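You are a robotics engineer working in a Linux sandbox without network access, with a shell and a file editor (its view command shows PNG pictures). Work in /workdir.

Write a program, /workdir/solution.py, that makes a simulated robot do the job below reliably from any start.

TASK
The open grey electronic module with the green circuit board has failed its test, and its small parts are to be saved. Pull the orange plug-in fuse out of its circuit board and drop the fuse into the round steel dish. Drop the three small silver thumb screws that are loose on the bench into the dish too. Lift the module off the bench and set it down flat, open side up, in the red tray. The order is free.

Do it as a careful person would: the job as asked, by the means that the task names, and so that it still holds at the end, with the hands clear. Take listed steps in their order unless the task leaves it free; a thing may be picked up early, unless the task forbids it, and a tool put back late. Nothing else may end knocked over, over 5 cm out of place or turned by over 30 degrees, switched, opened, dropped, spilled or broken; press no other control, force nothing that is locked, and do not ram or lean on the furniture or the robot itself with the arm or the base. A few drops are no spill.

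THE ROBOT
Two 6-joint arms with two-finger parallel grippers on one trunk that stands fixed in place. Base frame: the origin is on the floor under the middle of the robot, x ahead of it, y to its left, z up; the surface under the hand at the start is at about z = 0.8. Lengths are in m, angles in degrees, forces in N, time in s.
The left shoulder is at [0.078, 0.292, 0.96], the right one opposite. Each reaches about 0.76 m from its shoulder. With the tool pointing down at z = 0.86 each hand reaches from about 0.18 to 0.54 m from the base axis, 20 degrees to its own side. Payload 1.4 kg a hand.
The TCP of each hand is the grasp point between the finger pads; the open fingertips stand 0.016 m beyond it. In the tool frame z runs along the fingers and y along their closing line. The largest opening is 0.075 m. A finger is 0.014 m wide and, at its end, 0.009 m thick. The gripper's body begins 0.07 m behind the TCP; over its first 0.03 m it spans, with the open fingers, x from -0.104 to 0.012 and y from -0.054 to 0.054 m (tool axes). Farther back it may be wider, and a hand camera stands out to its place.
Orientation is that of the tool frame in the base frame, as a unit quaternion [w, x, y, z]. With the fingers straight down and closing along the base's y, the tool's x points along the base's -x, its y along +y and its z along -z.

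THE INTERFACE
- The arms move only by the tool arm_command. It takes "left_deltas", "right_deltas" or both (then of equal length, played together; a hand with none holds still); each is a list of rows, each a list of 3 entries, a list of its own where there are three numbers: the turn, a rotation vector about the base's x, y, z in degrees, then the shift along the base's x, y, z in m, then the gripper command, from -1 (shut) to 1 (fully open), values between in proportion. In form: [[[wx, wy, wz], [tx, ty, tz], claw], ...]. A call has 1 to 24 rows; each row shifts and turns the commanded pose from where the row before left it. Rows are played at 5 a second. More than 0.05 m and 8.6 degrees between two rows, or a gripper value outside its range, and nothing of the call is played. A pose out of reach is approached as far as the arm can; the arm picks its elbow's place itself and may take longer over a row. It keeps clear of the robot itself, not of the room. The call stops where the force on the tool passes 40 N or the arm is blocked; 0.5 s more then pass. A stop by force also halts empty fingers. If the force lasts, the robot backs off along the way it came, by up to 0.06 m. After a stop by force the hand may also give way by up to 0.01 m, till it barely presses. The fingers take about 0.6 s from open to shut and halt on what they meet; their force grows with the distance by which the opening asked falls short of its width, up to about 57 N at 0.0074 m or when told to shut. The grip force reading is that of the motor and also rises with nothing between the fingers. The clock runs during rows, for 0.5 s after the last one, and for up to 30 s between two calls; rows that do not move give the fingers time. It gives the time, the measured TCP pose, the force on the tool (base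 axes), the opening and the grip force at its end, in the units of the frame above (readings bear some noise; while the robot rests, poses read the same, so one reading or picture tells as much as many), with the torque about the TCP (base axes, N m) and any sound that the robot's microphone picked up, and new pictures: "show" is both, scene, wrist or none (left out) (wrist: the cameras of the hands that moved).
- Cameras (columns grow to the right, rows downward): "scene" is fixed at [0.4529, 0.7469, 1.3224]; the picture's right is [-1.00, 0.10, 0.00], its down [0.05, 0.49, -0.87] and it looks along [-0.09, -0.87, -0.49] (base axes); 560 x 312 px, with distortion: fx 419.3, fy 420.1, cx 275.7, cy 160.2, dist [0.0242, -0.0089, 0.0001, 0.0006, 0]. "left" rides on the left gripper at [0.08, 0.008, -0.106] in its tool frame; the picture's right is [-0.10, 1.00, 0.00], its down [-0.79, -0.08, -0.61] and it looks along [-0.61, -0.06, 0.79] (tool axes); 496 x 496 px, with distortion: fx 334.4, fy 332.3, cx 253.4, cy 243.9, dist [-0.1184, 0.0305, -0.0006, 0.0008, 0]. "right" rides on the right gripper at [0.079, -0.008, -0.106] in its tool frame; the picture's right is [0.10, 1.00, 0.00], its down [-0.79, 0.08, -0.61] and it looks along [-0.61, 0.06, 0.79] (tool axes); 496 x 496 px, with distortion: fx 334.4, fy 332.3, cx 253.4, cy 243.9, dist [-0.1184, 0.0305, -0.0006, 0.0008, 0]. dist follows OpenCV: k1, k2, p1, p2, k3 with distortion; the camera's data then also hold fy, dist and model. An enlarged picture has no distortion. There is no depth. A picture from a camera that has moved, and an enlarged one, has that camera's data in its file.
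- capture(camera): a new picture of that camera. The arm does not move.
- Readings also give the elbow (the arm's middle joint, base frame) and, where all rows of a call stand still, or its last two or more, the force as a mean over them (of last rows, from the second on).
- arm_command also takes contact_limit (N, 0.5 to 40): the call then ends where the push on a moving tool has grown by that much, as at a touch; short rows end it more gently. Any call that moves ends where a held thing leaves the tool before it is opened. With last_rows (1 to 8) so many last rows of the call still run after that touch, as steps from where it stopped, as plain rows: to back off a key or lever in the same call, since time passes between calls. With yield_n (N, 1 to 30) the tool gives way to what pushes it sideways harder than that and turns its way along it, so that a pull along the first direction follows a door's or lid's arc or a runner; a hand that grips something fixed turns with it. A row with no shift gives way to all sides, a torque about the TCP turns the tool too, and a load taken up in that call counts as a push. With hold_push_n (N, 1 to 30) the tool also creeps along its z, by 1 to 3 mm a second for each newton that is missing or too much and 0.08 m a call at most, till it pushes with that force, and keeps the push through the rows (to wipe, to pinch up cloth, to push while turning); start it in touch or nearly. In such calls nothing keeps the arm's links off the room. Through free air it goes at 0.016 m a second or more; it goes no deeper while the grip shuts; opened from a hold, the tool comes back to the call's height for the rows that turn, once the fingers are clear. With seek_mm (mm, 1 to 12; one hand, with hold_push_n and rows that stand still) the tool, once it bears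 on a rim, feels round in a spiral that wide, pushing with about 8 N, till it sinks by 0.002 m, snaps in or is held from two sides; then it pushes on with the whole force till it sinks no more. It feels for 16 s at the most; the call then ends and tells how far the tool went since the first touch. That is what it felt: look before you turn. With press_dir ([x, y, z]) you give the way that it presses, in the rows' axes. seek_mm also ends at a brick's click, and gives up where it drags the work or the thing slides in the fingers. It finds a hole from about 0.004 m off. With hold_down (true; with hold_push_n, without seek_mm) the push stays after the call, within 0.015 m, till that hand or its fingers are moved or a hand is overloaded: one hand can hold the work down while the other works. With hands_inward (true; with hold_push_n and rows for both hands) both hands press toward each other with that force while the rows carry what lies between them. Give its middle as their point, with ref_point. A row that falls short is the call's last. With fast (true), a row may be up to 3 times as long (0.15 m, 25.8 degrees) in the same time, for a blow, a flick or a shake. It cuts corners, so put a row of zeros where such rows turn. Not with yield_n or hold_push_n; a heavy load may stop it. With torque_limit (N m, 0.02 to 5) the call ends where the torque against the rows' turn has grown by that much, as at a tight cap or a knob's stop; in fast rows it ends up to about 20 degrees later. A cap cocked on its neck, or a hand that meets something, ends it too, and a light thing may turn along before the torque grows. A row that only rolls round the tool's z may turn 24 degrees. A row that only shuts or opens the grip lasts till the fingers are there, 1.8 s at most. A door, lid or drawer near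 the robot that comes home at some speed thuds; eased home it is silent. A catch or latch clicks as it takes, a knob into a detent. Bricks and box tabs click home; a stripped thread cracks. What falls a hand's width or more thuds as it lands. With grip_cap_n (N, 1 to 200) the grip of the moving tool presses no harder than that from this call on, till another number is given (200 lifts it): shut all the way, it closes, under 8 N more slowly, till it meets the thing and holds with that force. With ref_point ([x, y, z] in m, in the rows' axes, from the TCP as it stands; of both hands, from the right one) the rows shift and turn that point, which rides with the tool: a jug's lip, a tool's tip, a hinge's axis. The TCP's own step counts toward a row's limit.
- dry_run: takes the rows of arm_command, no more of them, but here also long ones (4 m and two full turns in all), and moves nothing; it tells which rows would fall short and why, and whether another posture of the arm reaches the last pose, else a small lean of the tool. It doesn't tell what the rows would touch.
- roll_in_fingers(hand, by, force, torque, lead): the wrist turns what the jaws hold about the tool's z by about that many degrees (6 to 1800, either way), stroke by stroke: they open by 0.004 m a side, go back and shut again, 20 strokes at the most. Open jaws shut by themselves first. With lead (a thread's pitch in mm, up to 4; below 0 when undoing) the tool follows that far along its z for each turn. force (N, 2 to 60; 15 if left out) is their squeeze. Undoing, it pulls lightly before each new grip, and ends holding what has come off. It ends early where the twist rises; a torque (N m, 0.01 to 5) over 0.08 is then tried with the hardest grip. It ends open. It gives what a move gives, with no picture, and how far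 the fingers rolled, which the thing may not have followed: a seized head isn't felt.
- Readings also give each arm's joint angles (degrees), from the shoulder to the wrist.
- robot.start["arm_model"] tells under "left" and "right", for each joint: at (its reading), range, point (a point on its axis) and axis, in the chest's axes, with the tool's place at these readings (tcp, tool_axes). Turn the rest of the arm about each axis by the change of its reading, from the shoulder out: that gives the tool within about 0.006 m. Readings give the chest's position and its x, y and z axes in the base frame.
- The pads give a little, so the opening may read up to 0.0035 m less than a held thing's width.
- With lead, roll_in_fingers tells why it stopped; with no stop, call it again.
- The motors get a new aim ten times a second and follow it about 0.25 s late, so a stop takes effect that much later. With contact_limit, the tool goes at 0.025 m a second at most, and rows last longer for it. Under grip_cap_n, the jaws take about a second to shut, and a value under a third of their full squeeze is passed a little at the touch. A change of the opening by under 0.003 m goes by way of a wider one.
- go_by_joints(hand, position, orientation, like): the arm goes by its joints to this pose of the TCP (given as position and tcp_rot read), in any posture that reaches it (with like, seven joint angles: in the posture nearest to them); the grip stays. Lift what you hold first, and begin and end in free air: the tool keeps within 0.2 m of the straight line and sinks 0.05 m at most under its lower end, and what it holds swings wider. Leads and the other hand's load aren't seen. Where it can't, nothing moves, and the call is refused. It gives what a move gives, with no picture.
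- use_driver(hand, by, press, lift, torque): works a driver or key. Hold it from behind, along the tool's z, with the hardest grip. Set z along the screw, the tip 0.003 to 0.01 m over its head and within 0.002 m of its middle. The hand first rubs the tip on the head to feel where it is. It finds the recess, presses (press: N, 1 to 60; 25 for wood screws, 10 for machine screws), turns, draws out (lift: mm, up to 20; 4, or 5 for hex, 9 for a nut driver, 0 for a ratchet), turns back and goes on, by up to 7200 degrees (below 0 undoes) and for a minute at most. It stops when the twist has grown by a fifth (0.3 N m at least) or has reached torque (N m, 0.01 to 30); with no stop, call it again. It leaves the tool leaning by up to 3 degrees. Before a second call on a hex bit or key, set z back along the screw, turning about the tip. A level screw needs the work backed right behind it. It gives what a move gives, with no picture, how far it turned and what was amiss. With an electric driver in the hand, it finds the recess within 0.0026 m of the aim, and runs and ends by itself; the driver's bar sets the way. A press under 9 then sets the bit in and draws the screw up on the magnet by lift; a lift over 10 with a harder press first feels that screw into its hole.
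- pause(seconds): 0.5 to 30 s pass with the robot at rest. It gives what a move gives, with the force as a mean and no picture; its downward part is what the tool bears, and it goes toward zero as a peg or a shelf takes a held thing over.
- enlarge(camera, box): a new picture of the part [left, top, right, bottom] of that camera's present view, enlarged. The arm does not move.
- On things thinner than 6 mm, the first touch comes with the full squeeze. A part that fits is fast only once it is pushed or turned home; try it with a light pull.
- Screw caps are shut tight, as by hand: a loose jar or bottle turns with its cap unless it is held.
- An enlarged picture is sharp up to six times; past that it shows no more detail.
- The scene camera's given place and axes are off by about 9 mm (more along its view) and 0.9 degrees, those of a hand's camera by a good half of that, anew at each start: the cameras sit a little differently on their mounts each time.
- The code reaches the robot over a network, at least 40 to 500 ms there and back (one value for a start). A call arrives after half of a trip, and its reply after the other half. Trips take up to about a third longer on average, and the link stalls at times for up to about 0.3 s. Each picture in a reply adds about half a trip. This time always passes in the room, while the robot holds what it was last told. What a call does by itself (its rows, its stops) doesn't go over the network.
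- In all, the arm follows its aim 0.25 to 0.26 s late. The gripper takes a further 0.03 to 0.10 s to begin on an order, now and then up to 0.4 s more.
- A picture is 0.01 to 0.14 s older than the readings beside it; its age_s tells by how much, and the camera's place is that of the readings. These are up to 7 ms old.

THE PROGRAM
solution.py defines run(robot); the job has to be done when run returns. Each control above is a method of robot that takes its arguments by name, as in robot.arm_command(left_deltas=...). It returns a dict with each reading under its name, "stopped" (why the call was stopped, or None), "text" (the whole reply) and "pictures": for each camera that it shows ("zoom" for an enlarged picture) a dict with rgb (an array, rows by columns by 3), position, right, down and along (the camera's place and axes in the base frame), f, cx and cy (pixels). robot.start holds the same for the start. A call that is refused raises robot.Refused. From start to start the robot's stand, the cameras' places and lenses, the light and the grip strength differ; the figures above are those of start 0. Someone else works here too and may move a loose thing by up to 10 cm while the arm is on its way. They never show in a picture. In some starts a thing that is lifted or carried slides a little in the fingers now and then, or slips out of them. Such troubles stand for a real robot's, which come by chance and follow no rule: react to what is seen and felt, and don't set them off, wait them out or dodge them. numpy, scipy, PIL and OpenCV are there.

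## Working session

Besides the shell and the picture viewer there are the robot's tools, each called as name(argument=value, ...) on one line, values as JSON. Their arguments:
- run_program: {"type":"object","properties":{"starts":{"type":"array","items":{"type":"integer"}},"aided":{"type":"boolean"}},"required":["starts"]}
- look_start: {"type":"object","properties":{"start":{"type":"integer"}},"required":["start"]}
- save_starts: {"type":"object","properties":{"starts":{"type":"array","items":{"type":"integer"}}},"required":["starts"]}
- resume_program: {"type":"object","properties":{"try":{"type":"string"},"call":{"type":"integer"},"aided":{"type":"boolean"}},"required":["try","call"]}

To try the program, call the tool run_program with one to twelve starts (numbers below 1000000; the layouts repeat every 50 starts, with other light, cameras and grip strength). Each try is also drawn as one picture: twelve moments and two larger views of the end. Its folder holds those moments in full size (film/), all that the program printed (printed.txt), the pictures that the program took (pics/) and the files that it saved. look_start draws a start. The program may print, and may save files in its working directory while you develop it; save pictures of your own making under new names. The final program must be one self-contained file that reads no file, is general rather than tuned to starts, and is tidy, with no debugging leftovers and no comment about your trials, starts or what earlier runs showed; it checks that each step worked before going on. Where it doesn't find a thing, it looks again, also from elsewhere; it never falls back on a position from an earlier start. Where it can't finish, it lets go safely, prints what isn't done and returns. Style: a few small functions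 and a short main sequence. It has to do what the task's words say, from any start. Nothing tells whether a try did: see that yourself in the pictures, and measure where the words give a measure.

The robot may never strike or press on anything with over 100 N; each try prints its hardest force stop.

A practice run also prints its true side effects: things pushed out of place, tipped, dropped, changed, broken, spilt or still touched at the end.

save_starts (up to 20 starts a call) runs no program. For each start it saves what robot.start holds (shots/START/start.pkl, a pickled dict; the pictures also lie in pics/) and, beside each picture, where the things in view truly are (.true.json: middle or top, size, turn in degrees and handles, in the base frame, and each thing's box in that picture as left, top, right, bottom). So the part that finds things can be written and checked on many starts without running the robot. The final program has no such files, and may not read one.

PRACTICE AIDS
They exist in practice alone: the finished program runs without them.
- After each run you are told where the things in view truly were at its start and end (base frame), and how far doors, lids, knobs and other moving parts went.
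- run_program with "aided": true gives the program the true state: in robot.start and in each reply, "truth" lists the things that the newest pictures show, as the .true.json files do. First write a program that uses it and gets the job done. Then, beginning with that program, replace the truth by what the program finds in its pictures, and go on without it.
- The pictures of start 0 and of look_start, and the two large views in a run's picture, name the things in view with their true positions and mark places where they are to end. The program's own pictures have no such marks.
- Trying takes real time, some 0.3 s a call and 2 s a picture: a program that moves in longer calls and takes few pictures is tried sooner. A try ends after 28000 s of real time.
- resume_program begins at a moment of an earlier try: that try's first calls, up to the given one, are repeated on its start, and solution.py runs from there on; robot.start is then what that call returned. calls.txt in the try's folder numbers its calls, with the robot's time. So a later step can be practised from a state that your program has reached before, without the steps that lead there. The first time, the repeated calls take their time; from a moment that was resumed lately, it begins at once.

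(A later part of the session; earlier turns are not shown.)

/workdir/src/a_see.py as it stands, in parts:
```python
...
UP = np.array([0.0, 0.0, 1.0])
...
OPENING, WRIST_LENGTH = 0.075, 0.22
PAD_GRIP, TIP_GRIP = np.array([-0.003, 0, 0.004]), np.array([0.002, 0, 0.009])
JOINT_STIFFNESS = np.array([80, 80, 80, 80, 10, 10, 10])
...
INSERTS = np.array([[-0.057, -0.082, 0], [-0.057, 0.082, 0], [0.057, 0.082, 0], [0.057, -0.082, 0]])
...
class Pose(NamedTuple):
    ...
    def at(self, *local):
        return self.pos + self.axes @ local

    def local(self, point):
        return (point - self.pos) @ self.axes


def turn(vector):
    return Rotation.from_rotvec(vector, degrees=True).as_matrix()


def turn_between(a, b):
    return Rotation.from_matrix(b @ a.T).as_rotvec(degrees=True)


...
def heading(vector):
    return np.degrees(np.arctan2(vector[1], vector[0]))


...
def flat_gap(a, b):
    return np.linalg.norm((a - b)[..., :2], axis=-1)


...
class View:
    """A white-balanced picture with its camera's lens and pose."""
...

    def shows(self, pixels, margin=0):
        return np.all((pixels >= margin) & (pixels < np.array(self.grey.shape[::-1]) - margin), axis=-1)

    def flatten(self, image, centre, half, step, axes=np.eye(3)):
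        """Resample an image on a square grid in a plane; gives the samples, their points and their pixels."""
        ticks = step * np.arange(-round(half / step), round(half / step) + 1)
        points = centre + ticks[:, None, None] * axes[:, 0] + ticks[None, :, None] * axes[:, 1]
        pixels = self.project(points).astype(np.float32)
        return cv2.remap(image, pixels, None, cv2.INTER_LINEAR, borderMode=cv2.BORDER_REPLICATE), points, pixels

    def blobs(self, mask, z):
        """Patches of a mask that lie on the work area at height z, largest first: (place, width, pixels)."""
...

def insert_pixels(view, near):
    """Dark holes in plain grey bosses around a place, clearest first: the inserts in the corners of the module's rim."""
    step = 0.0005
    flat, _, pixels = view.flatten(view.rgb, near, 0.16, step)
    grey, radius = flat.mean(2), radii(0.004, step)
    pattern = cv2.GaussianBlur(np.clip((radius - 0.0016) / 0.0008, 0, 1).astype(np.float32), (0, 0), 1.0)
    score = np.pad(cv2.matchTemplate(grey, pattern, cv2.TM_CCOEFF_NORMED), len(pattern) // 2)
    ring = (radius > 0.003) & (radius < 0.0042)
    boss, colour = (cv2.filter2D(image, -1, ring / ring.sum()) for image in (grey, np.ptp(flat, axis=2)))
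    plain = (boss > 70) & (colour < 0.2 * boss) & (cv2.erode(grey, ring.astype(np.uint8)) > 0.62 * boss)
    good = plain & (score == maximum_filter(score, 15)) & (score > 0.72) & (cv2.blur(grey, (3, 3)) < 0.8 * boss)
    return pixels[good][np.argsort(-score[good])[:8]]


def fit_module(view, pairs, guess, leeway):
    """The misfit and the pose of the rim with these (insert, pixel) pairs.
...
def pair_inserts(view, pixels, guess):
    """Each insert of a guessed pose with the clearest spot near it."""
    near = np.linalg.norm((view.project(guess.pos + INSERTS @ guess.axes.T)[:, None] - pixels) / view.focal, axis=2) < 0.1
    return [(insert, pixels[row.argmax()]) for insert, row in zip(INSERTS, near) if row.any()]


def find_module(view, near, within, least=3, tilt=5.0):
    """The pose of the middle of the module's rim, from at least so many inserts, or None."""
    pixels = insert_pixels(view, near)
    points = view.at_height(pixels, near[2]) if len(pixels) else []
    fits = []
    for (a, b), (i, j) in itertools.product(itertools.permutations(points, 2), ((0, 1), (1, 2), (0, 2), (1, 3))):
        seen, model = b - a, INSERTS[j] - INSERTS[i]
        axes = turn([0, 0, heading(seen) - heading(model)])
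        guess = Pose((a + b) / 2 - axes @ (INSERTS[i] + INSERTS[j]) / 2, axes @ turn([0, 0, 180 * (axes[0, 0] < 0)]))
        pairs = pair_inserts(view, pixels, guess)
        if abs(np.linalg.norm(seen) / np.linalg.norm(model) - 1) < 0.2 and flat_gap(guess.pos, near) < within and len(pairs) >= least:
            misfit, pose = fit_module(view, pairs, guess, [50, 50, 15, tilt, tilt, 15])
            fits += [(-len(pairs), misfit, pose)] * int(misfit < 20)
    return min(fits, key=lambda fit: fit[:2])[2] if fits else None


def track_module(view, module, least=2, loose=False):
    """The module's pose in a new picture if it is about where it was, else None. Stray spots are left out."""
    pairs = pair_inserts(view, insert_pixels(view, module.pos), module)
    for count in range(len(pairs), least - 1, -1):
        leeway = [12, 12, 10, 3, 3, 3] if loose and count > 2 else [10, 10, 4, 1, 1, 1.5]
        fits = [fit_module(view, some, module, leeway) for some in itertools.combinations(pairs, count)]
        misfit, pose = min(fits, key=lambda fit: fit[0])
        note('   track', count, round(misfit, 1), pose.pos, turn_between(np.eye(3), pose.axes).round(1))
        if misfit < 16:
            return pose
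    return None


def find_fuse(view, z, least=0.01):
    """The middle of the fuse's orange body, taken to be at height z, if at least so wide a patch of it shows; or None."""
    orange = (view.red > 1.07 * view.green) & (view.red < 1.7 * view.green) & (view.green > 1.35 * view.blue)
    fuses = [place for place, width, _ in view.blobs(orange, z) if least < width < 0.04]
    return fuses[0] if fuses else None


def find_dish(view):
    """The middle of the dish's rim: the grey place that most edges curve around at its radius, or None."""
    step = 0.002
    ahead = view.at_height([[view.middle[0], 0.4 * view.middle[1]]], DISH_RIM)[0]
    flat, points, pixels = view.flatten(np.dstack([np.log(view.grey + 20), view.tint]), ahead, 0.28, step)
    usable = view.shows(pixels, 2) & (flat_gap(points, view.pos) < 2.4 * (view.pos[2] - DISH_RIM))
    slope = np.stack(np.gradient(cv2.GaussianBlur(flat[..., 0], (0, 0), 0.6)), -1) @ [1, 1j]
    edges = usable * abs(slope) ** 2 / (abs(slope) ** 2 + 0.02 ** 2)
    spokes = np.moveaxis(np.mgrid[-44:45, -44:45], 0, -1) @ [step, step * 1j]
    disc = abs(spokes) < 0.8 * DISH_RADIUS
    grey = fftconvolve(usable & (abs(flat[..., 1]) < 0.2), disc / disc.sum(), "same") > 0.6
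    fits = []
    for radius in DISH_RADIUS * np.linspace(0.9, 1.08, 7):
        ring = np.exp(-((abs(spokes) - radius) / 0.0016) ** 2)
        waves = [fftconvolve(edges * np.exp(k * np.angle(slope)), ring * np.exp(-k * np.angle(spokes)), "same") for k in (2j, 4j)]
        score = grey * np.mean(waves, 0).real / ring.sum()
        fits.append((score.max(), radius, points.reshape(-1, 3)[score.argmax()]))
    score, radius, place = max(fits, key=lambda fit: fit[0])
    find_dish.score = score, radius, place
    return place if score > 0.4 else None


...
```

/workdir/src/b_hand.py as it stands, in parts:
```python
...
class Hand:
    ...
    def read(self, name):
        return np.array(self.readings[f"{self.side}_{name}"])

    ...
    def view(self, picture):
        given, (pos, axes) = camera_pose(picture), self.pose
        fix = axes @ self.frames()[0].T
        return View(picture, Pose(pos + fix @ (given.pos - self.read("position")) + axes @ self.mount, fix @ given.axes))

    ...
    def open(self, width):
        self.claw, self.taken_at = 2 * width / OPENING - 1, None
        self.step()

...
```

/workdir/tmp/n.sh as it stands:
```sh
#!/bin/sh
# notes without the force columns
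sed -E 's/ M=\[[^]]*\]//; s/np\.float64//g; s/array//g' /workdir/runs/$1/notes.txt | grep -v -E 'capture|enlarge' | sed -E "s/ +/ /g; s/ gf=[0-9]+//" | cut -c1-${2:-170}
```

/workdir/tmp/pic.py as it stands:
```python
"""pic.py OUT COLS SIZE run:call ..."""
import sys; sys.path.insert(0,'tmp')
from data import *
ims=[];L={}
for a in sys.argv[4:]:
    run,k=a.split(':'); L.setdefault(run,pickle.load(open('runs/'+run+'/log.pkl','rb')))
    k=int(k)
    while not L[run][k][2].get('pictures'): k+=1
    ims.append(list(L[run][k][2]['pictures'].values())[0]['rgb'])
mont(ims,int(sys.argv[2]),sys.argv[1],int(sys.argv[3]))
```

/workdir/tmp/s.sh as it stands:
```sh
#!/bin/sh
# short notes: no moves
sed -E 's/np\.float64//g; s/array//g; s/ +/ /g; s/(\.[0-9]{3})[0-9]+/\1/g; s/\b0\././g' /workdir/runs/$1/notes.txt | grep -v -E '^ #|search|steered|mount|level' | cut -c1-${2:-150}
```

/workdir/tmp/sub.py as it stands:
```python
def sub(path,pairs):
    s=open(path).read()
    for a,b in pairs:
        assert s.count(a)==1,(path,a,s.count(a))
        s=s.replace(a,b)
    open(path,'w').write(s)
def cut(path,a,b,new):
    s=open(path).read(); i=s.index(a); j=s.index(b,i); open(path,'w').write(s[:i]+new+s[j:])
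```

```bash
cd /workdir && for s in 31 32 33 35; do grep -n -E 'loose fuse' -B1 runs/018_start$s/notes.txt | grep capture | head -2; done; sh tmp/n.sh 018_start31 200 | sed -n '/FAULT fuse/,/== stow/p' | head -70
```

```text
99-  #65 capture left 
105-  #70 capture left 
98-  #66 capture left 
105-  #72 capture left 
101-  #67 capture left 
108-  #73 capture left 
99-  #65 capture left 
119-  #81 capture left 
FAULT fuse 0.06
 #50 t=76 L d=[0.0, 0.0, 60.0] p=[441.4, 181.1, 890.3] rv=[-0.9, -10.6, -0.2] F=[1.6, -0.4, -1.7] op=0.0 {'stopped': 'lost the fuse (injected)'}
SETBACK the left arm lost the fuse (injected)
 #51 t=77 L d=[0.0, 0.0, 0.0] p=[441.4, 181.2, 891.0] rv=[-1.0, -10.7, -0.2] F=[2.8, -1.3, -1.0] op=32.0 
 #52 t=78 L d=[0.0, 0.0, 20.0] p=[440.8, 181.3, 910.2] rv=[-1.0, -10.7, -0.2] F=[-0.2, -0.5, -2.0] op=32.0 
 #53 t=81 L d=[-163.0, 164.0, 86.0] p=[282.4, 346.3, 1002.0] rv=[-1.6, -15.9, 0.2] F=[1.6, -0.7, 0.8] op=32.0 
 #54 t=84 R d=[17.0, 22.0, 52.0] p=[411.1, 139.8, 882.8] rv=[56.4, -15.0, -25.5] F=[-2.0, -1.3, 1.7] op=0.2 
 #55 t=86 R d=[0.0, 0.0, 39.0] p=[408.2, 137.0, 903.2] rv=[54.8, -13.9, -25.9] F=[-0.3, 0.0, -1.9] op=0.2 
 #56 t=87 R d=[3.0, 3.0, 18.0] p=[411.7, 139.8, 921.9] rv=[56.1, -15.0, -25.6] F=[0.0, 1.0, -1.8] op=0.2 
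 #57 t=91 R d=[-141.0, -482.0, 85.0] p=[271.9, -340.8, 1014.1] rv=[4.3, -14.4, -0.1] F=[1.0, 1.4, -1.6] op=0.2 
 #58 t=94 L d=[107.0, -137.0, 33.0] p=[388.7, 206.2, 1036.1] rv=[-2.3, -17.8, 0.0] F=[-4.5, 1.8, -2.9] op=32.0 
 search left module [0.4575 0.2174 0.86 ] [0.4456 0.2306 0.825 ]
 module left [0.4573 0.2168 0.8601] [ 0.3627 -0.0151 -0.6515] [([0.438, 0.22, 0.83], -90.0, 0)]
 #62 t=97 L d=[0.0, 0.0, 0.0] p=[388.9, 206.7, 1036.4] rv=[-2.3, -17.9, 0.1] F=[0.5, -0.5, 0.7] op=39.9 
 #63 t=99 L d=[90.0, -28.0, -125.0] p=[474.8, 180.7, 912.1] rv=[-3.1, -11.2, -15.3] F=[-4.8, 1.5, -1.3] op=39.9 
 #64 t=100 L d=[4.0, -2.0, -5.0] p=[481.0, 178.9, 909.5] rv=[-3.5, -12.3, -15.8] F=[-3.4, 1.3, 0.8] op=39.9 
 loose fuse [0.4837 0.1773 0.818 ] [0.4804 0.1774 0.818 ] [([0.474, 0.182, 0.824], -90.0, 180)]
 #66 t=102 L d=[-6.0, -1.0, -52.0] p=[478.3, 177.1, 859.6] rv=[-3.6, -12.6, -16.0] F=[0.6, 0.5, 1.9] op=39.9 
 #67 t=104 L d=[-3.0, 1.0, -2.0] p=[477.9, 177.5, 858.1] rv=[-3.3, -12.6, -16.0] F=[2.0, 0.4, 3.8] op=39.9 
 #68 t=105 L d=[-3.0, 1.0, -1.0] p=[477.8, 177.6, 858.1] rv=[-3.2, -12.7, -16.0] F=[4.2, -1.2, 3.7] op=39.9 
 #69 t=106 L d=[-3.0, 1.0, -1.0] p=[477.7, 178.0, 857.9] rv=[-3.5, -12.8, -15.9] F=[0.8, -0.6, 1.3] op=39.9 
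 loose fuse [0.4804 0.1774 0.818 ] [0.4814 0.1783 0.818 ] [([0.474, 0.182, 0.824], -90.0, 180)]
 #71 t=108 L d=[2.0, 0.0, -34.0] p=[478.8, 179.1, 855.4] rv=[-2.8, -13.1, -15.8] F=[-1.1, -0.7, 15.5] op=39.7 
 #72 t=110 L d=[1.0, -1.0, -32.0] p=[482.9, 179.2, 853.1] rv=[-2.5, -13.5, -15.7] F=[-8.7, 2.2, 25.2] op=39.9 
 #73 t=112 L d=[2.0, 1.0, 21.0] p=[478.9, 179.5, 855.2] rv=[-2.6, -11.6, -15.8] F=[-6.8, 0.5, 19.1] op=39.9 
SETBACK the left hand did not get to its place
 #74 t=114 L d=[0.0, 0.0, 56.0] p=[468.4, 177.7, 866.6] rv=[-3.9, -8.5, -15.9] F=[-8.0, 1.7, 0.1] op=40.1 
 #75 t=115 L d=[10.0, 2.0, 45.0] p=[478.4, 178.6, 897.6] rv=[-3.1, -9.8, -15.9] F=[5.9, -2.7, -1.5] op=40.1 
 #76 t=116 L d=[1.0, 1.0, 14.0] p=[481.2, 179.6, 915.4] rv=[-2.8, -12.2, -15.9] F=[3.1, -1.0, 0.1] op=40.1 
 #77 t=120 L d=[-203.0, 165.0, 81.0] p=[282.5, 347.6, 1001.6] rv=[-1.0, -16.3, 0.2] F=[2.9, -0.5, 1.7] op=40.1 
 #78 t=122 L d=[106.0, -139.0, 33.0] p=[383.5, 207.7, 1034.4] rv=[-2.5, -17.5, 0.2] F=[-3.7, 1.7, -2.4] op=40.1 
 search left module [0.4573 0.2168 0.86 ] [0.4459 0.2317 0.825 ]
 module left [0.4574 0.2171 0.8597] [ 0.1809 -0.2007 -0.7593] [([0.438, 0.22, 0.83], -90.0, 0)]
 #82 t=125 L d=[0.0, 0.0, 0.0] p=[383.6, 207.6, 1034.5] rv=[-2.5, -17.5, 0.2] F=[-2.5, 1.6, -2.4] op=40.1 
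 #83 t=127 L d=[94.0, -29.0, -123.0] p=[477.5, 180.2, 911.6] rv=[-2.6, -11.7, -15.2] F=[-4.8, 1.8, -1.9] op=40.1 
 #84 t=128 L d=[0.0, -2.0, -4.0] p=[479.2, 177.7, 909.0] rv=[-3.5, -12.3, -15.8] F=[2.5, 0.1, 1.5] op=40.1 
 loose fuse [0.4833 0.1776 0.818 ] [0.4806 0.1775 0.818 ] [([0.474, 0.182, 0.824], -90.0, 180)]
 #86 t=130 L d=[-4.0, 1.0, -51.0] p=[475.9, 177.8, 860.3] rv=[-3.6, -12.1, -15.9] F=[-0.2, 0.5, 0.7] op=40.1 
 loose fuse [0.4806 0.1775 0.818 ] [0.4812 0.1771 0.818 ] [([0.474, 0.182, 0.824], -90.0, 180)]
 #88 t=132 L d=[4.0, -1.0, -37.0] p=[477.4, 179.2, 855.7] rv=[-3.1, -12.3, -15.5] F=[-1.9, 1.1, 14.9] op=39.8 
 #89 t=134 L d=[2.0, -2.0, -32.0] p=[519.7, 172.2, 841.1] rv=[-3.0, -21.3, -16.2] F=[-2.5, 0.5, 15.5] op=39.3 
 #90 t=136 L d=[28.0, -3.0, 12.0] p=[524.6, 172.0, 841.5] rv=[-3.6, -16.5, -15.9] F=[-6.2, 3.1, 13.6] op=39.2 
SETBACK the left hand did not get to its place
 #91 t=138 L d=[0.0, 0.0, 70.0] p=[506.1, 172.6, 866.6] rv=[-3.6, -10.7, -16.1] F=[-5.2, 1.6, -0.2] op=40.0 
 #92 t=140 L d=[18.0, -1.0, 45.0] p=[525.2, 170.1, 901.3] rv=[-3.8, -15.6, -16.3] F=[1.7, -0.4, -1.0] op=40.0 
 #93 t=143 L d=[-247.0, 175.0, 95.0] p=[282.6, 345.8, 1005.1] rv=[-1.2, -16.6, 0.2] F=[1.7, -0.1, 1.9] op=40.0 
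 #94 t=145 L d=[106.0, -137.0, 29.0] p=[385.5, 210.6, 1037.4] rv=[-2.3, -18.1, 0.2] F=[-3.0, 2.0, -2.4] op=40.0 
 search left module [0.4574 0.2171 0.86 ] [0.474 0.2279 0.825 ]
 module left [0.4831 0.2114 0.8603] [ 0.2999 -0.1168 -0.3678] [([0.464, 0.215, 0.83], -90.0, 0)]
 #98 t=148 L d=[0.0, 0.0, 0.0] p=[385.6, 210.5, 1037.5] rv=[-2.3, -18.1, 0.2] F=[-3.1, 2.4, -2.3] op=40.0 
 #99 t=150 L d=[117.0, -37.0, -127.0] p=[503.4, 175.6, 912.9] rv=[-3.0, -12.2, -15.1] F=[-7.3, 1.9, -1.0] op=40.0 
 #100 t=152 L d=[-1.0, -2.0, -5.0] p=[505.2, 172.3, 912.4] rv=[-3.1, -12.8, -15.4] F=[-1.0, 0.0, 2.3] op=40.0 
 loose fuse [0.5083 0.1722 0.818 ] [0.5042 0.173 0.818 ] [([0.498, 0.177, 0.824], -88.0, 180)]
 #102 t=154 L d=[-6.0, 2.0, -55.0] p=[498.4, 171.9, 858.4] rv=[-3.8, -11.5, -15.7] F=[3.5, -0.9, 4.4] op=40.0 
 loose fuse [0.5042 0.173 0.818 ] [0.5053 0.1726 0.818 ] [([0.498, 0.177, 0.824], -88.0, 180)]
 #104 t=156 L d=[5.0, 1.0, -35.0] p=[499.5, 173.9, 855.2] rv=[-3.0, -11.6, -15.6] F=[-2.0, -0.2, 14.8] op=39.9 
 #105 t=158 L d=[4.0, -1.0, -32.0] p=[535.3, 170.8, 841.2] rv=[-2.9, -19.6, -15.6] F=[-0.4, 1.6, 16.5] op=38.7 
 #106 t=159 L d=[22.0, -1.0, 12.0] p=[538.7, 171.1, 841.6] rv=[-3.3, -16.0, -15.3] F=[-11.1, 3.9, 12.0] op=38.7 
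SETBACK the left hand did not get to its place
 #107 t=161 L d=[0.0, 0.0, 70.0] p=[529.2, 171.4, 871.4] rv=[-3.3, -12.6, -15.7] F=[-8.9, 3.2, -1.3] op=39.9 
 #108 t=163 L d=[9.0, -0.0, 40.0] p=[537.3, 169.6, 902.6] rv=[-3.7, -14.6, -15.8] F=[-4.8, 0.7, -1.7] op=39.9 
 #109 t=166 L d=[-259.0, 175.0, 94.0] p=[281.8, 344.2, 1000.3] rv=[-1.5, -15.9, 0.2] F=[2.2, -0.5, 1.2] op=39.9 
 #110 t=168 L d=[124.0, -141.0, 37.0] p=[401.4, 204.3, 1035.9] rv=[-2.5, -19.5, 0.1] F=[-2.5, 0.8, -2.0] op=39.9 
 search left module [0.4831 0.2114 0.86 ] [0.498 0.2252 0.825 ]
 module left [0.5069 0.2088 0.861 ] [ 0.2365 -0.0589 0.8776] [([0.487, 0.212, 0.83], -88.0, 0)]
 #114 t=171 L d=[0.0, 0.0, 0.0] p=[401.4, 204.2, 1036.0] rv=[-2.4, -19.6, 0.0] F=[-4.2, 1.6, -2.3] op=39.9 
 #115 t=174 L d=[127.0, -33.0, -125.0] p=[527.0, 171.5, 912.9] rv=[-3.3, -17.2, -14.2] F=[-6.7, 1.9, -1.6] op=39.9 
 #116 t=175 L d=[1.0, -0.0, -6.0] p=[529.8, 170.2, 906.5] rv=[-4.0, -17.7, -15.1] F=[2.8, -1.2, 1.2] op=39.9 
 loose fuse [0.5338 0.1702 0.818 ] [0.531 0.1734 0.818 ] [([0.522, 0.175, 0.824], -95.0, 180)]
 #118 t=177 L d=[-4.0, 4.0, -49.0] p=[527.3, 172.1, 861.8] rv=[-4.0, -17.5, -15.1] F=[0.4, -0.9, 1.2] op=39.9 
```

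```bash
cd /workdir && cat tmp/data.py && python tmp/pic.py tmp/a.png 3 496 018_start31:65 018_start32:66 018_start33:67 018_start35:65 018_start30:65 018_start31:60
```

```text
import pickle, glob, numpy as np, cv2, sys
np.set_printoptions(precision=4, suppress=True, linewidth=200)
def pics(run):
    out=[]
    for name,kw,r in pickle.load(open(run+'/log.pkl','rb')):
        for cam,p in (r.get('pictures') or {}).items(): out.append((cam,p,r))
    return out
def start(run): return pickle.load(open(run+'/log.pkl','rb'))[0][2]
def truth(r,name): return [np.array(t['centre']) for t in r.get('truth',[]) if t['name']==name]
def mont(ims,cols,out,S=None):
    if S: ims=[cv2.resize(i,(S,int(S*i.shape[0]/i.shape[1])),interpolation=cv2.INTER_AREA if i.shape[1]>S else cv2.INTER_NEAREST) for i in ims]
    ims=[np.clip(i,0,255).astype(np.uint8) for i in ims]
    ims=[cv2.cvtColor(i,cv2.COLOR_GRAY2RGB) if i.ndim==2 else i for i in ims]
    H=max(i.shape[0] for i in ims); W=max(i.shape[1] for i in ims)
    ims=[cv2.copyMakeBorder(i,0,H-i.shape[0]+1,0,W-i.shape[1]+1,0) for i in ims]
    while len(ims)%cols: ims.append(ims[0]*0)
    cv2.imwrite(out,np.vstack([np.hstack(ims[i:i+cols]) for i in range(0,len(ims),cols)])[...,::-1])
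```

View /workdir/tmp/a.png

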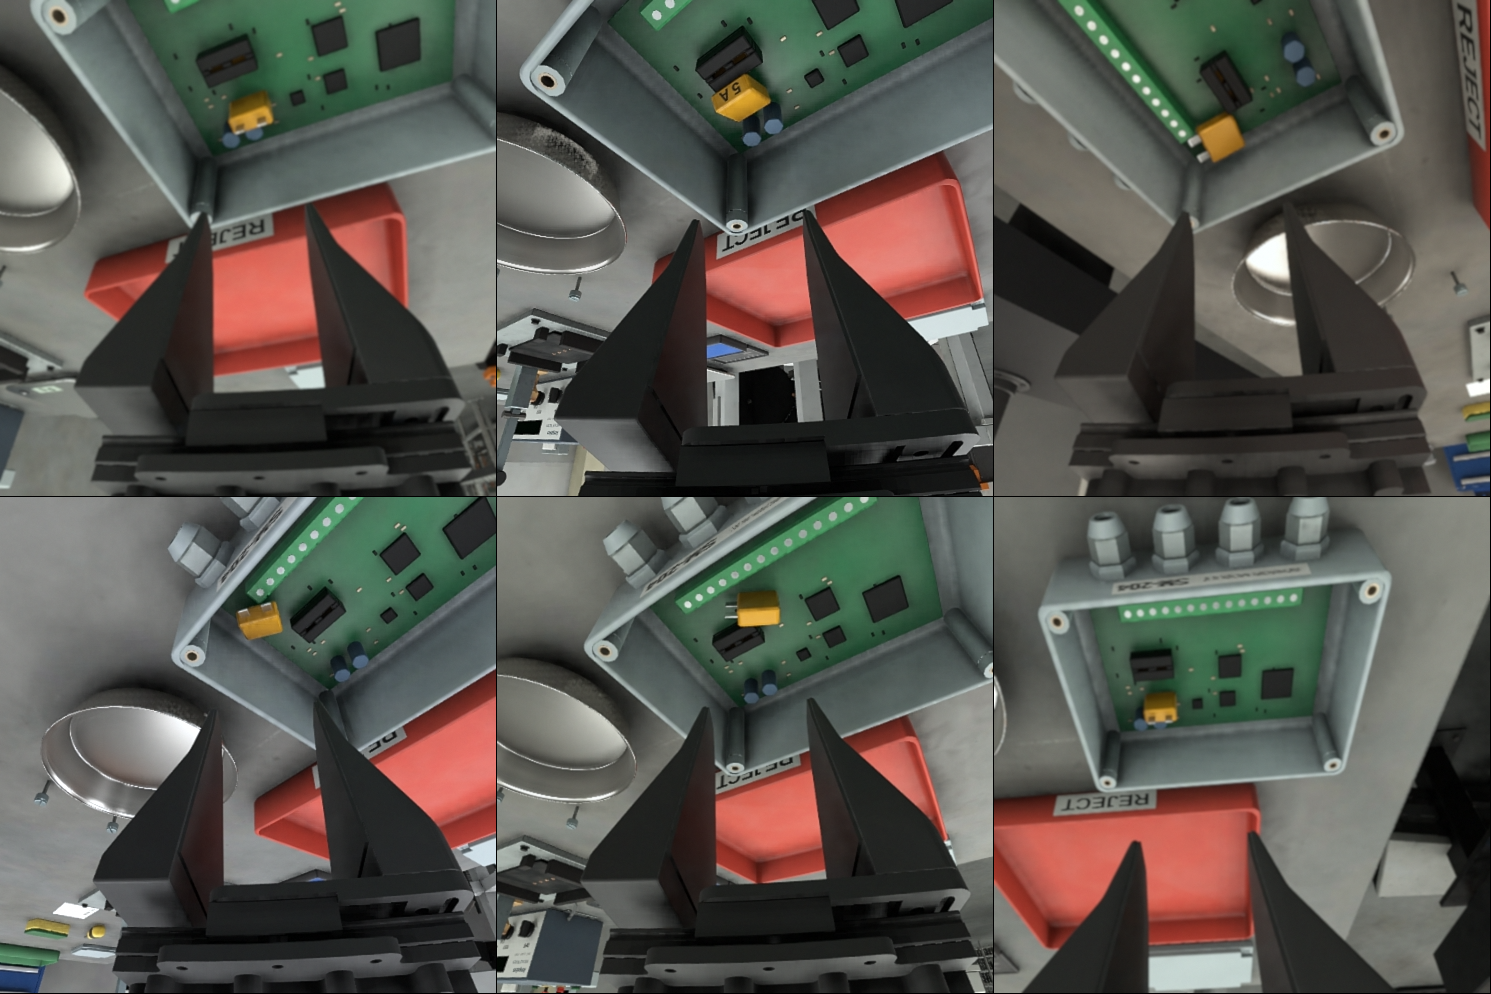

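```bash
cd /workdir && for s in 30 31 32 33 34 35; do echo "-- $s"; sh tmp/s.sh 018_start$s 170 | sed -n '/FAULT module/,/== save_loose/p' | head -9; done; sh tmp/n.sh 018_start33 170 | sed -n '/FAULT module/,/== save_loose/p' | head -30;  grep -n enlarge runs/018_start33/notes.txt | sed -n 5,14p
```

```text
-- 30
FAULT module .165
SETBACK the left arm lost the module (injected)
 module left [.501 .101 .860] [-.204 .007 -3.133] [([.484, .109, .83], -91.0, 0)]
 track 3 .3 [.497 .104 .862] [ .4 -.3 -3.2]
 track 3 3.0 [.709 .030 .921] [-.1 2.3 -.2]
 watch tray [.693 .020 .803 ] .0 [.231 .272] module [.016 .010 .118] [-.1 2.3 -.2] [([.689, .03, .89], -90.0, 2)]
 track 3 .1 [.709 .026 .880] [.3 .9 .2]
 watch tray [.693 .020 .803 ] .0 [.231 .272] module [.016 .006 .077] [.3 .9 .2] [([.687, .026, .85], -89.0, 1)]
 down [([.689, .024, .834], -89.0, 0)]
-- 31
FAULT module .27
SETBACK the left arm lost the module (injected)
 module left [.671 .156 .874] [.194 6.689 .701] [([.645, .156, .843], -89.0, 7)]
 track 2 .3 [.667 .154 .875] [.3 6.4 .8]
 track 3 2.3 [.698 .146 .939] [-.4 -.8 3.8]
 watch tray [.701 .130 .803 ] 1.5 [.237 .266] module [-.002 .016 .136] [-.4 -.8 2.3] [([.683, .135, .909], -88.0, 1)]
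 track 3 .0 [.702 .139 .891] [-.3 -.5 2.7]
 watch tray [.700 .130 .803 ] 2.0 [.235 .266] module [.002 .008 .088] [-.3 -.5 .7] [([.685, .128, .862], -90.0, 1)]
 down [([.685, .125, .835], -90.0, 1)]
-- 32
FAULT module .327
SETBACK the left arm lost the module (injected)
 module left [.726 .083 .868] [-.497 -.191 -1.075] [([.703, .086, .834], -92.0, 0)]
== save_loose_parts
-- 33
FAULT module .21
SETBACK the left arm lost the module (injected)
 module left [.478 .116 .878] [-14.413 -15.614 -4.028] [([.469, .11, .851], -90.0, 27)]
SETBACK the module is not to be seen
SETBACK the module's rim is not to be seen
SETBACK the module's rim is not to be seen
SETBACK the module's rim is not to be seen
== save_loose_parts
-- 34
FAULT module .333
SETBACK the left arm lost the module (injected)
 module left [.668 .087 .874] [ .023 6.017 -2.233 ] [([.64, .091, .843], -92.0, 7)]
 track 2 .6 [.664 .090 .873] [ .5 6.1 -2.7]
 track 3 .9 [.692 .076 .942] [-.5 -1.5 -2.2]
 watch tray [.691 .069 .803 ] -.5 [.230 .268 ] module [.001 .006 .139] [-.5 -1.5 -1.7] [([.67, .076, .914], -91.0, 2)]
 track 3 .4 [.691 .075 .885] [ .3 1. -.6]
 watch tray [.691 .069 .803 ] -.5 [.230 .267] module [-.000 .006 .082] [ .3 1. -.1] [([.669, .077, .857], -90.0, 1)]
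 down [([.668, .076, .835], -89.0, 1)]
-- 35
FAULT module .313
SETBACK the left arm lost the module (injected)
 module left [.652 .142 .874] [ .394 6.901 -3.151] [([.629, .147, .843], -91.0, 7)]
 track 3 .2 [.648 .143 .874] [ .7 6.2 -2.9]
 track 3 2.3 [.709 .120 .941] [-.3 .4 -3.1]
 watch tray [.692 .117 .803 ] -2.0 [.230 .266] module [.016 .003 .138] [-.3 .4 -1.1] [([.681, .124, .914], -91.0, 0)]
 track 3 .0 [.704 .122 .876] [ .1 .4 -2.3]
 watch tray [.693 .117 .803 ] -2.0 [.230 .266] module [.011 .005 .073] [ .1 .4 -.3] [([.676, .126, .85], -90.0, 1)]
 down [([.674, .125, .835], -90.0, 0)]
FAULT module 0.21
 #151 t=248 L d=[210.0, -44.0, 5.0] p=[515.2, 177.4, 933.6] rv=[-4.3, -42.1, 2.6] F=[-0.4, -1.2, -3.0] op=0.0 {'stopped': 'lost the module (injected)'}
SETBACK the left arm lost the module (injected)
 #152 t=249 L d=[0.0, 0.0, 0.0] p=[515.9, 176.9, 935.3] rv=[-4.5, -42.5, 2.9] F=[-0.4, 0.4, -2.7] op=32.1 
 #153 t=252 L d=[-238.0, 168.0, 62.0] p=[283.2, 342.2, 1004.7] rv=[-2.5, -16.6, 1.0] F=[1.1, -0.6, -0.3] op=32.1 
 #154 t=256 R d=[-206.0, -304.0, -80.0] p=[278.3, -345.8, 995.0] rv=[1.1, -14.8, -0.1] F=[3.3, -0.5, 1.7] op=0.0 
 #155 t=259 L d=[75.0, -226.0, 31.0] p=[356.1, 119.1, 1038.9] rv=[-2.2, -18.3, -0.5] F=[-3.0, 3.3, -3.8] op=32.1 
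 search left module [0.427 0.1239 0.86 ] [0.4756 0.1251 0.825 ]
 #157 t=261 L d=[30.0, -3.0, 0.0] p=[385.1, 114.1, 1040.1] rv=[-2.1, -19.5, 0.5] F=[-4.6, 1.2, -2.6] op=32.1 
 search left module [0.4756 0.1251 0.86 ] [0.4799 0.1217 0.825 ]
 module left [0.4782 0.1163 0.8789] [-14.4135 -15.6143 -4.0283] [([0.469, 0.11, 0.851], -90.0, 27)]
 #160 t=265 L d=[-109.0, 231.0, -44.0] p=[280.1, 346.3, 995.8] rv=[-1.4, -14.7, 0.5] F=[1.5, -0.8, 1.1] op=32.1 
 #161 t=269 R d=[190.0, 315.0, 75.0] p=[467.9, -31.0, 1071.6] rv=[11.3, -32.4, 31.0] F=[-3.8, -3.9, -3.3] op=0.0 
 search right tray [0.6408 0.073 0.865 ] [0.648 0.0757 0.803 ]
 #163 t=270 L d=[0.0, 0.0, 0.0] p=[280.0, 346.3, 995.7] rv=[-1.4, -14.7, 0.5] F=[2.2, -0.3, 1.4] op=32.1 
 #164 t=273 L d=[195.0, -147.0, -83.0] p=[473.1, 199.8, 913.3] rv=[-17.3, -46.4, -0.8] F=[-1.3, 0.9, 1.1] op=32.1 
 #165 t=274 L d=[-2.0, -1.0, 1.0] p=[471.5, 198.6, 912.3] rv=[-17.4, -45.8, -0.4] F=[-1.1, 0.9, -0.1] op=32.1 
SETBACK the module is not to be seen
 #167 t=278 L d=[-194.0, 146.0, 87.0] p=[277.2, 342.6, 995.0] rv=[-2.4, -14.4, 0.7] F=[0.7, -0.6, -2.3] op=32.1 
 #168 t=282 R d=[-191.0, -315.0, -75.0] p=[279.5, -346.4, 995.7] rv=[1.1, -15.1, -0.2] F=[1.1, 0.9, 1.5] op=0.0 
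 #169 t=285 L d=[115.0, -234.0, 46.0] p=[390.8, 112.3, 1045.7] rv=[-1.7, -21.8, 0.1] F=[-3.7, 2.8, -4.8] op=32.1 
 search left module [0.4782 0.1163 0.86 ] [0.4981 0.1255 0.825 ]
SETBACK the module's rim is not to be seen
 #172 t=289 L d=[-114.0, 232.0, -50.0] p=[280.4, 343.5, 994.7] rv=[-1.4, -14.9, 0.3] F=[2.9, -0.6, 1.9] op=32.1 
 #173 t=292 L d=[126.0, -226.0, 48.0] p=[402.9, 117.5, 1043.1] rv=[-2.3, -21.6, 0.0] F=[-3.2, 3.0, -3.1] op=32.1 
 search left module [0.4981 0.1255 0.86 ] [0.4968 0.1358 0.825 ]
SETBACK the module's rim is not to be seen
 #176 t=296 L d=[-126.0, 227.0, -47.0] p=[282.1, 345.1, 997.1] rv=[-1.0, -14.8, 0.7] F=[3.3, -0.5, 2.7] op=32.1 
 #177 t=299 L d=[125.0, -217.0, 45.0] p=[402.4, 127.6, 1041.1] rv=[-2.4, -21.4, -0.3] F=[-2.6, 2.4, -2.6] op=32.1 
 search left module [0.4968 0.1358 0.86 ] [0.4984 0.1418 0.825 ]
46:  #27 enlarge right {'1.71 times; it has an f, cx and cy of its own': ''}
63:  #38 enlarge left {'1.31 times; it has an f, cx and cy of its own': ''}
95:  #62 enlarge left {'1.34 times; it has an f, cx and cy of its own': ''}
121:  #83 enlarge left {'1.34 times; it has an f, cx and cy of its own': ''}
140:  #98 enlarge left {'1.34 times; it has an f, cx and cy of its own': ''}
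165:  #118 enlarge left {'1.37 times; it has an f, cx and cy of its own': ''}
191:  #138 enlarge left {'1.38 times; it has an f, cx and cy of its own': ''}
220:  #159 enlarge left {'1.47 times; it has an f, cx and cy of its own': ''}
236:  #171 enlarge left {'1.52 times; it has an f, cx and cy of its own': ''}
242:  #175 enlarge left {'1.47 times; it has an f, cx and cy of its own': ''}
```

```bash
cd /workdir && python tmp/pic.py tmp/a.png 3 420 018_start33:159 018_start33:166 018_start33:171 && cat > tmp/t1.py <<'E'
import sys; sys.path.insert(0,'tmp')
from data import *
note=lambda *a: print(*a)
exec(open('src/a_see.py').read())
log=pickle.load(open('runs/018_start33/log.pkl','rb'))
for k,near in ((159,[0.48,0.12,0.86]),(171,[0.498,0.1255,0.86]),(175,[0.497,0.136,0.86])):
    p=log[k][2]['pictures']['zoom']; v=View(p); near=np.array(near)
    print(k,insert_pixels(v,near).round(), [ (t['centre'],t['tilt']) for t in log[k][2]['truth'] if 'module' in t['name']])
    for tilt in (5,15,25):
        m=find_module(v,near,0.08,3,tilt)
        print(tilt, m and (m.pos,turn_between(np.eye(3),m.axes)))
E
python tmp/t1.py
```

```text
159 [[ 73. 175.]
 [378. 134.]
 [160. 271.]
 [289. 298.]
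 [298. 300.]
 [142. 263.]
 [138. 234.]] [([0.469, 0.11, 0.851], 27)]
5 None
15 (array([0.4268, 0.0879, 0.8411]), array([ 23.8332,  -2.1054, -21.9776]))
25 (array([0.4268, 0.0879, 0.8412]), array([ 23.8536,  -2.089 , -21.9653]))
171 [[374.  98.]
 [ 47. 146.]
 [368. 320.]
 [142. 250.]
 [231. 287.]
 [278. 278.]
 [287. 281.]
 [117. 211.]] [([0.469, 0.11, 0.851], 27)]
5 (array([0.4896, 0.1881, 0.8677]), array([12.4121, 10.9752, 63.003 ]))
15 (array([0.4891, 0.188 , 0.8683]), array([12.5469, 11.0425, 63.0208]))
25 (array([0.4891, 0.188 , 0.8683]), array([12.5577, 11.0478, 63.0222]))
175 [[ 25. 133.]
 [354.  84.]
 [350. 312.]
 [ 86. 341.]
 [125. 241.]
 [270. 273.]
 [261. 271.]
 [215. 279.]] [([0.469, 0.11, 0.851], 27)]
5 (array([0.4925, 0.1879, 0.8649]), array([12.2412, 11.845 , 62.5916]))
15 (array([0.4679, 0.101 , 0.8819]), array([ -1.9983, -26.3173,   1.6778]))
25 (array([0.4679, 0.101 , 0.8819]), array([ -2.0048, -26.348 ,   1.6765]))
```

View /workdir/tmp/a.png

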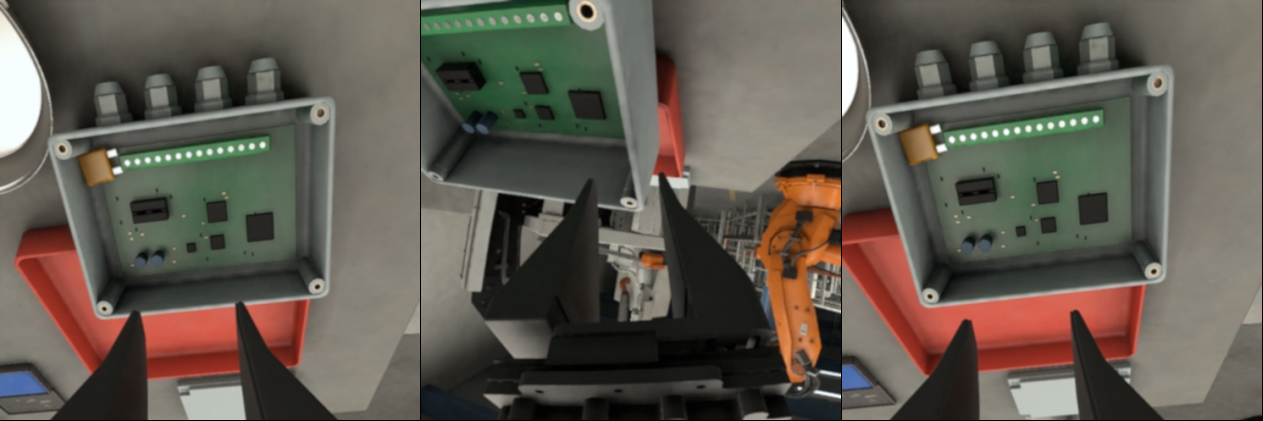

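```bash
cd /workdir && grep -h '^   fuse ' runs/01[3-8]_*/notes.txt | tr -d '[]' | awk '{printf "%.1f,%.1f ", $2,$3}'; echo; rm -rf src_018; cp -r src src_018; cat > tmp/e1.py <<'E'
import sys; sys.path.insert(0,'tmp')
from sub import *
A='src/a_see.py'
sub(A,[
("np.array([0.002, 0, 0.009])","np.array([-0.003, 0, 0.011])"),
('''    def shows(self''','''    def on_plane(self, pixels, plane):
        rays = self.rays(pixels) @ plane.axes
        return plane.local(self.pos) - rays * plane.local(self.pos)[2] / np.minimum(rays[:, 2:], -1e-3)

    def shows(self'''),
('''def insert_pixels(view, near):
    """Dark holes in plain grey bosses around a place, clearest first: the inserts in the corners of the module's rim."""
    step = 0.0005
    flat, _, pixels = view.flatten(view.rgb, near, 0.16, step)''','''def insert_pixels(view, rim):
    """Dark holes in plain grey bosses in a plane, clearest first: the inserts in the corners of the module's rim."""
    step = 0.0005
    flat, _, pixels = view.flatten(view.rgb, rim.pos, 0.16, step, rim.axes)'''),
("insert_pixels(view, module.pos), module)","insert_pixels(view, module), module)"),
])
cut(A,"def find_module(","def track_module(",'''def match_inserts(view, rim):
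    """Poses of the module that put its inserts on spots in a plane: (number of inserts, misfit, pose)."""
    pixels = insert_pixels(view, rim)
    points = view.on_plane(pixels, rim) if len(pixels) else []
    for (a, b), (i, j) in itertools.product(itertools.permutations(points, 2), ((0, 1), (1, 2), (0, 2), (1, 3))):
        seen, model = b - a, INSERTS[j] - INSERTS[i]
        axes = turn([0, 0, heading(seen) - heading(model)])
        middle = (a + b) / 2 - axes @ (INSERTS[i] + INSERTS[j]) / 2
        if abs(np.linalg.norm(seen) / np.linalg.norm(model) - 1) < 0.2 and np.linalg.norm(middle) < 0.06 and axes[0, 0] > 0.5:
            guess = Pose(rim.at(*middle), rim.axes @ axes)
            pairs = pair_inserts(view, pixels, guess)
            yield len(pairs), *fit_module(view, pairs, guess, [50, 50, 15, 5, 5, 15])


def find_module(view, near, least=3):
    """The pose of the middle of the module's rim, from at least so many inserts, or None. It may lean on something."""
    fits = []
    for slant in ([0, 0, 0], [0, -22, 0], [-22, 0, 0], [22, 0, 0], [0, 22, 0]):
        matches = match_inserts(view, Pose(near + UP * 0.02 * any(slant), turn(slant)))
        fits += [(-count, misfit + 10 * any(slant), pose) for count, misfit, pose in matches if count >= least and misfit < 20]
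        if any(fit[0] == -len(INSERTS) for fit in fits):
            break
    return min(fits, key=lambda fit: fit[:2])[2] if fits else None


''')
cut(A,"def find_fuse(","def find_dish(",'''def find_fuse(view, near, within, least=0.01):
    """The middle of the fuse's orange body near a place and at its height, if so wide a patch of it shows; or None."""
    orange = (view.red > 1.07 * view.green) & (view.red < 1.7 * view.green) & (view.green > 1.35 * view.blue)
    fuses = [place for place, width, _ in view.blobs(orange, near[2]) if least < width < 0.04 and flat_gap(place, near) < within]
    return fuses[0] if fuses else None


''')
E
python tmp/e1.py && cat > tmp/t1.py <<'E'
import sys,time; sys.path.insert(0,'tmp')
from data import *
note=lambda *a: print(*a)
exec(open('src/a_see.py').read())
log=pickle.load(open('runs/018_start33/log.pkl','rb'))
for k,near in ((159,[0.48,0.12,0.86]),(171,[0.498,0.1255,0.86]),(175,[0.497,0.136,0.86]),(38,[0.42,0.14,0.86])):
    p=log[k][2]['pictures']['zoom']; v=View(p); near=np.array(near)
    print(k,insert_pixels(v,Pose(near+UP*0.02,turn([0,-22,0]))).round().tolist(), [ (t['centre'],t['tilt']) for t in log[k][2]['truth'] if 'module' in t['name']])
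    t=time.time(); m=find_module(v,near)
    print(m and (m.pos,turn_between(np.eye(3),m.axes)),time.time()-t)
E
python tmp/t1.py
```

```text
-2.0,-0.3 -1.9,-0.5 -1.8,-0.6 -1.6,-0.6 -2.3,-0.4 -1.6,-0.7 -2.0,-0.6 -1.6,-0.6 -1.8,-0.6 -2.0,-0.7 -2.1,-0.9 -2.5,-0.7 -1.7,-0.3 484.6,307.2 449.6,290.3 -2.0,-0.8 -1.7,-0.5 -1.7,-0.7 -1.8,-0.3 -1.8,-0.7 -2.2,-0.5 -1.7,-0.6 -1.8,-0.4 -1.8,-0.6 -1.8,-0.7 -1.6,-0.7 -1.5,-0.2 -1.4,-0.7 -2.2,-0.6 -2.0,-0.8 -2.3,-0.8 -1.8,-0.9 -1.5,-0.8 -1.3,-0.2 -1.9,-0.7 -2.0,-0.7 1.6,-0.2 -1.8,-0.7 -1.6,-0.3 
159 [[374.0, 338.0], [73.0, 175.0], [123.0, 365.0], [379.0, 133.0], [289.0, 298.0]] [([0.469, 0.11, 0.851], 27)]
(array([0.4687, 0.104 , 0.8815]), array([ -1.8999, -26.16  ,   1.9665])) 0.5547332763671875
171 [[368.0, 320.0], [104.0, 350.0], [46.0, 146.0], [373.0, 98.0], [231.0, 287.0], [277.0, 278.0]] [([0.469, 0.11, 0.851], 27)]
(array([0.4677, 0.1015, 0.8814]), array([ -1.8629, -26.1039,   1.7753])) 0.5450341701507568
175 [[350.0, 312.0], [85.0, 341.0], [25.0, 134.0], [355.0, 84.0], [271.0, 273.0]] [([0.469, 0.11, 0.851], 27)]
(array([0.4678, 0.1009, 0.8821]), array([ -1.9762, -26.114 ,   1.7291])) 0.6482722759246826
38 [[366.0, 79.0], [56.0, 126.0], [345.0, 259.0], [121.0, 284.0]] [([0.388, 0.17, 0.83], 0)]
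(array([0.4002, 0.1611, 0.8584]), array([-1.7701,  0.3715,  1.6047])) 0.5182411670684814
```

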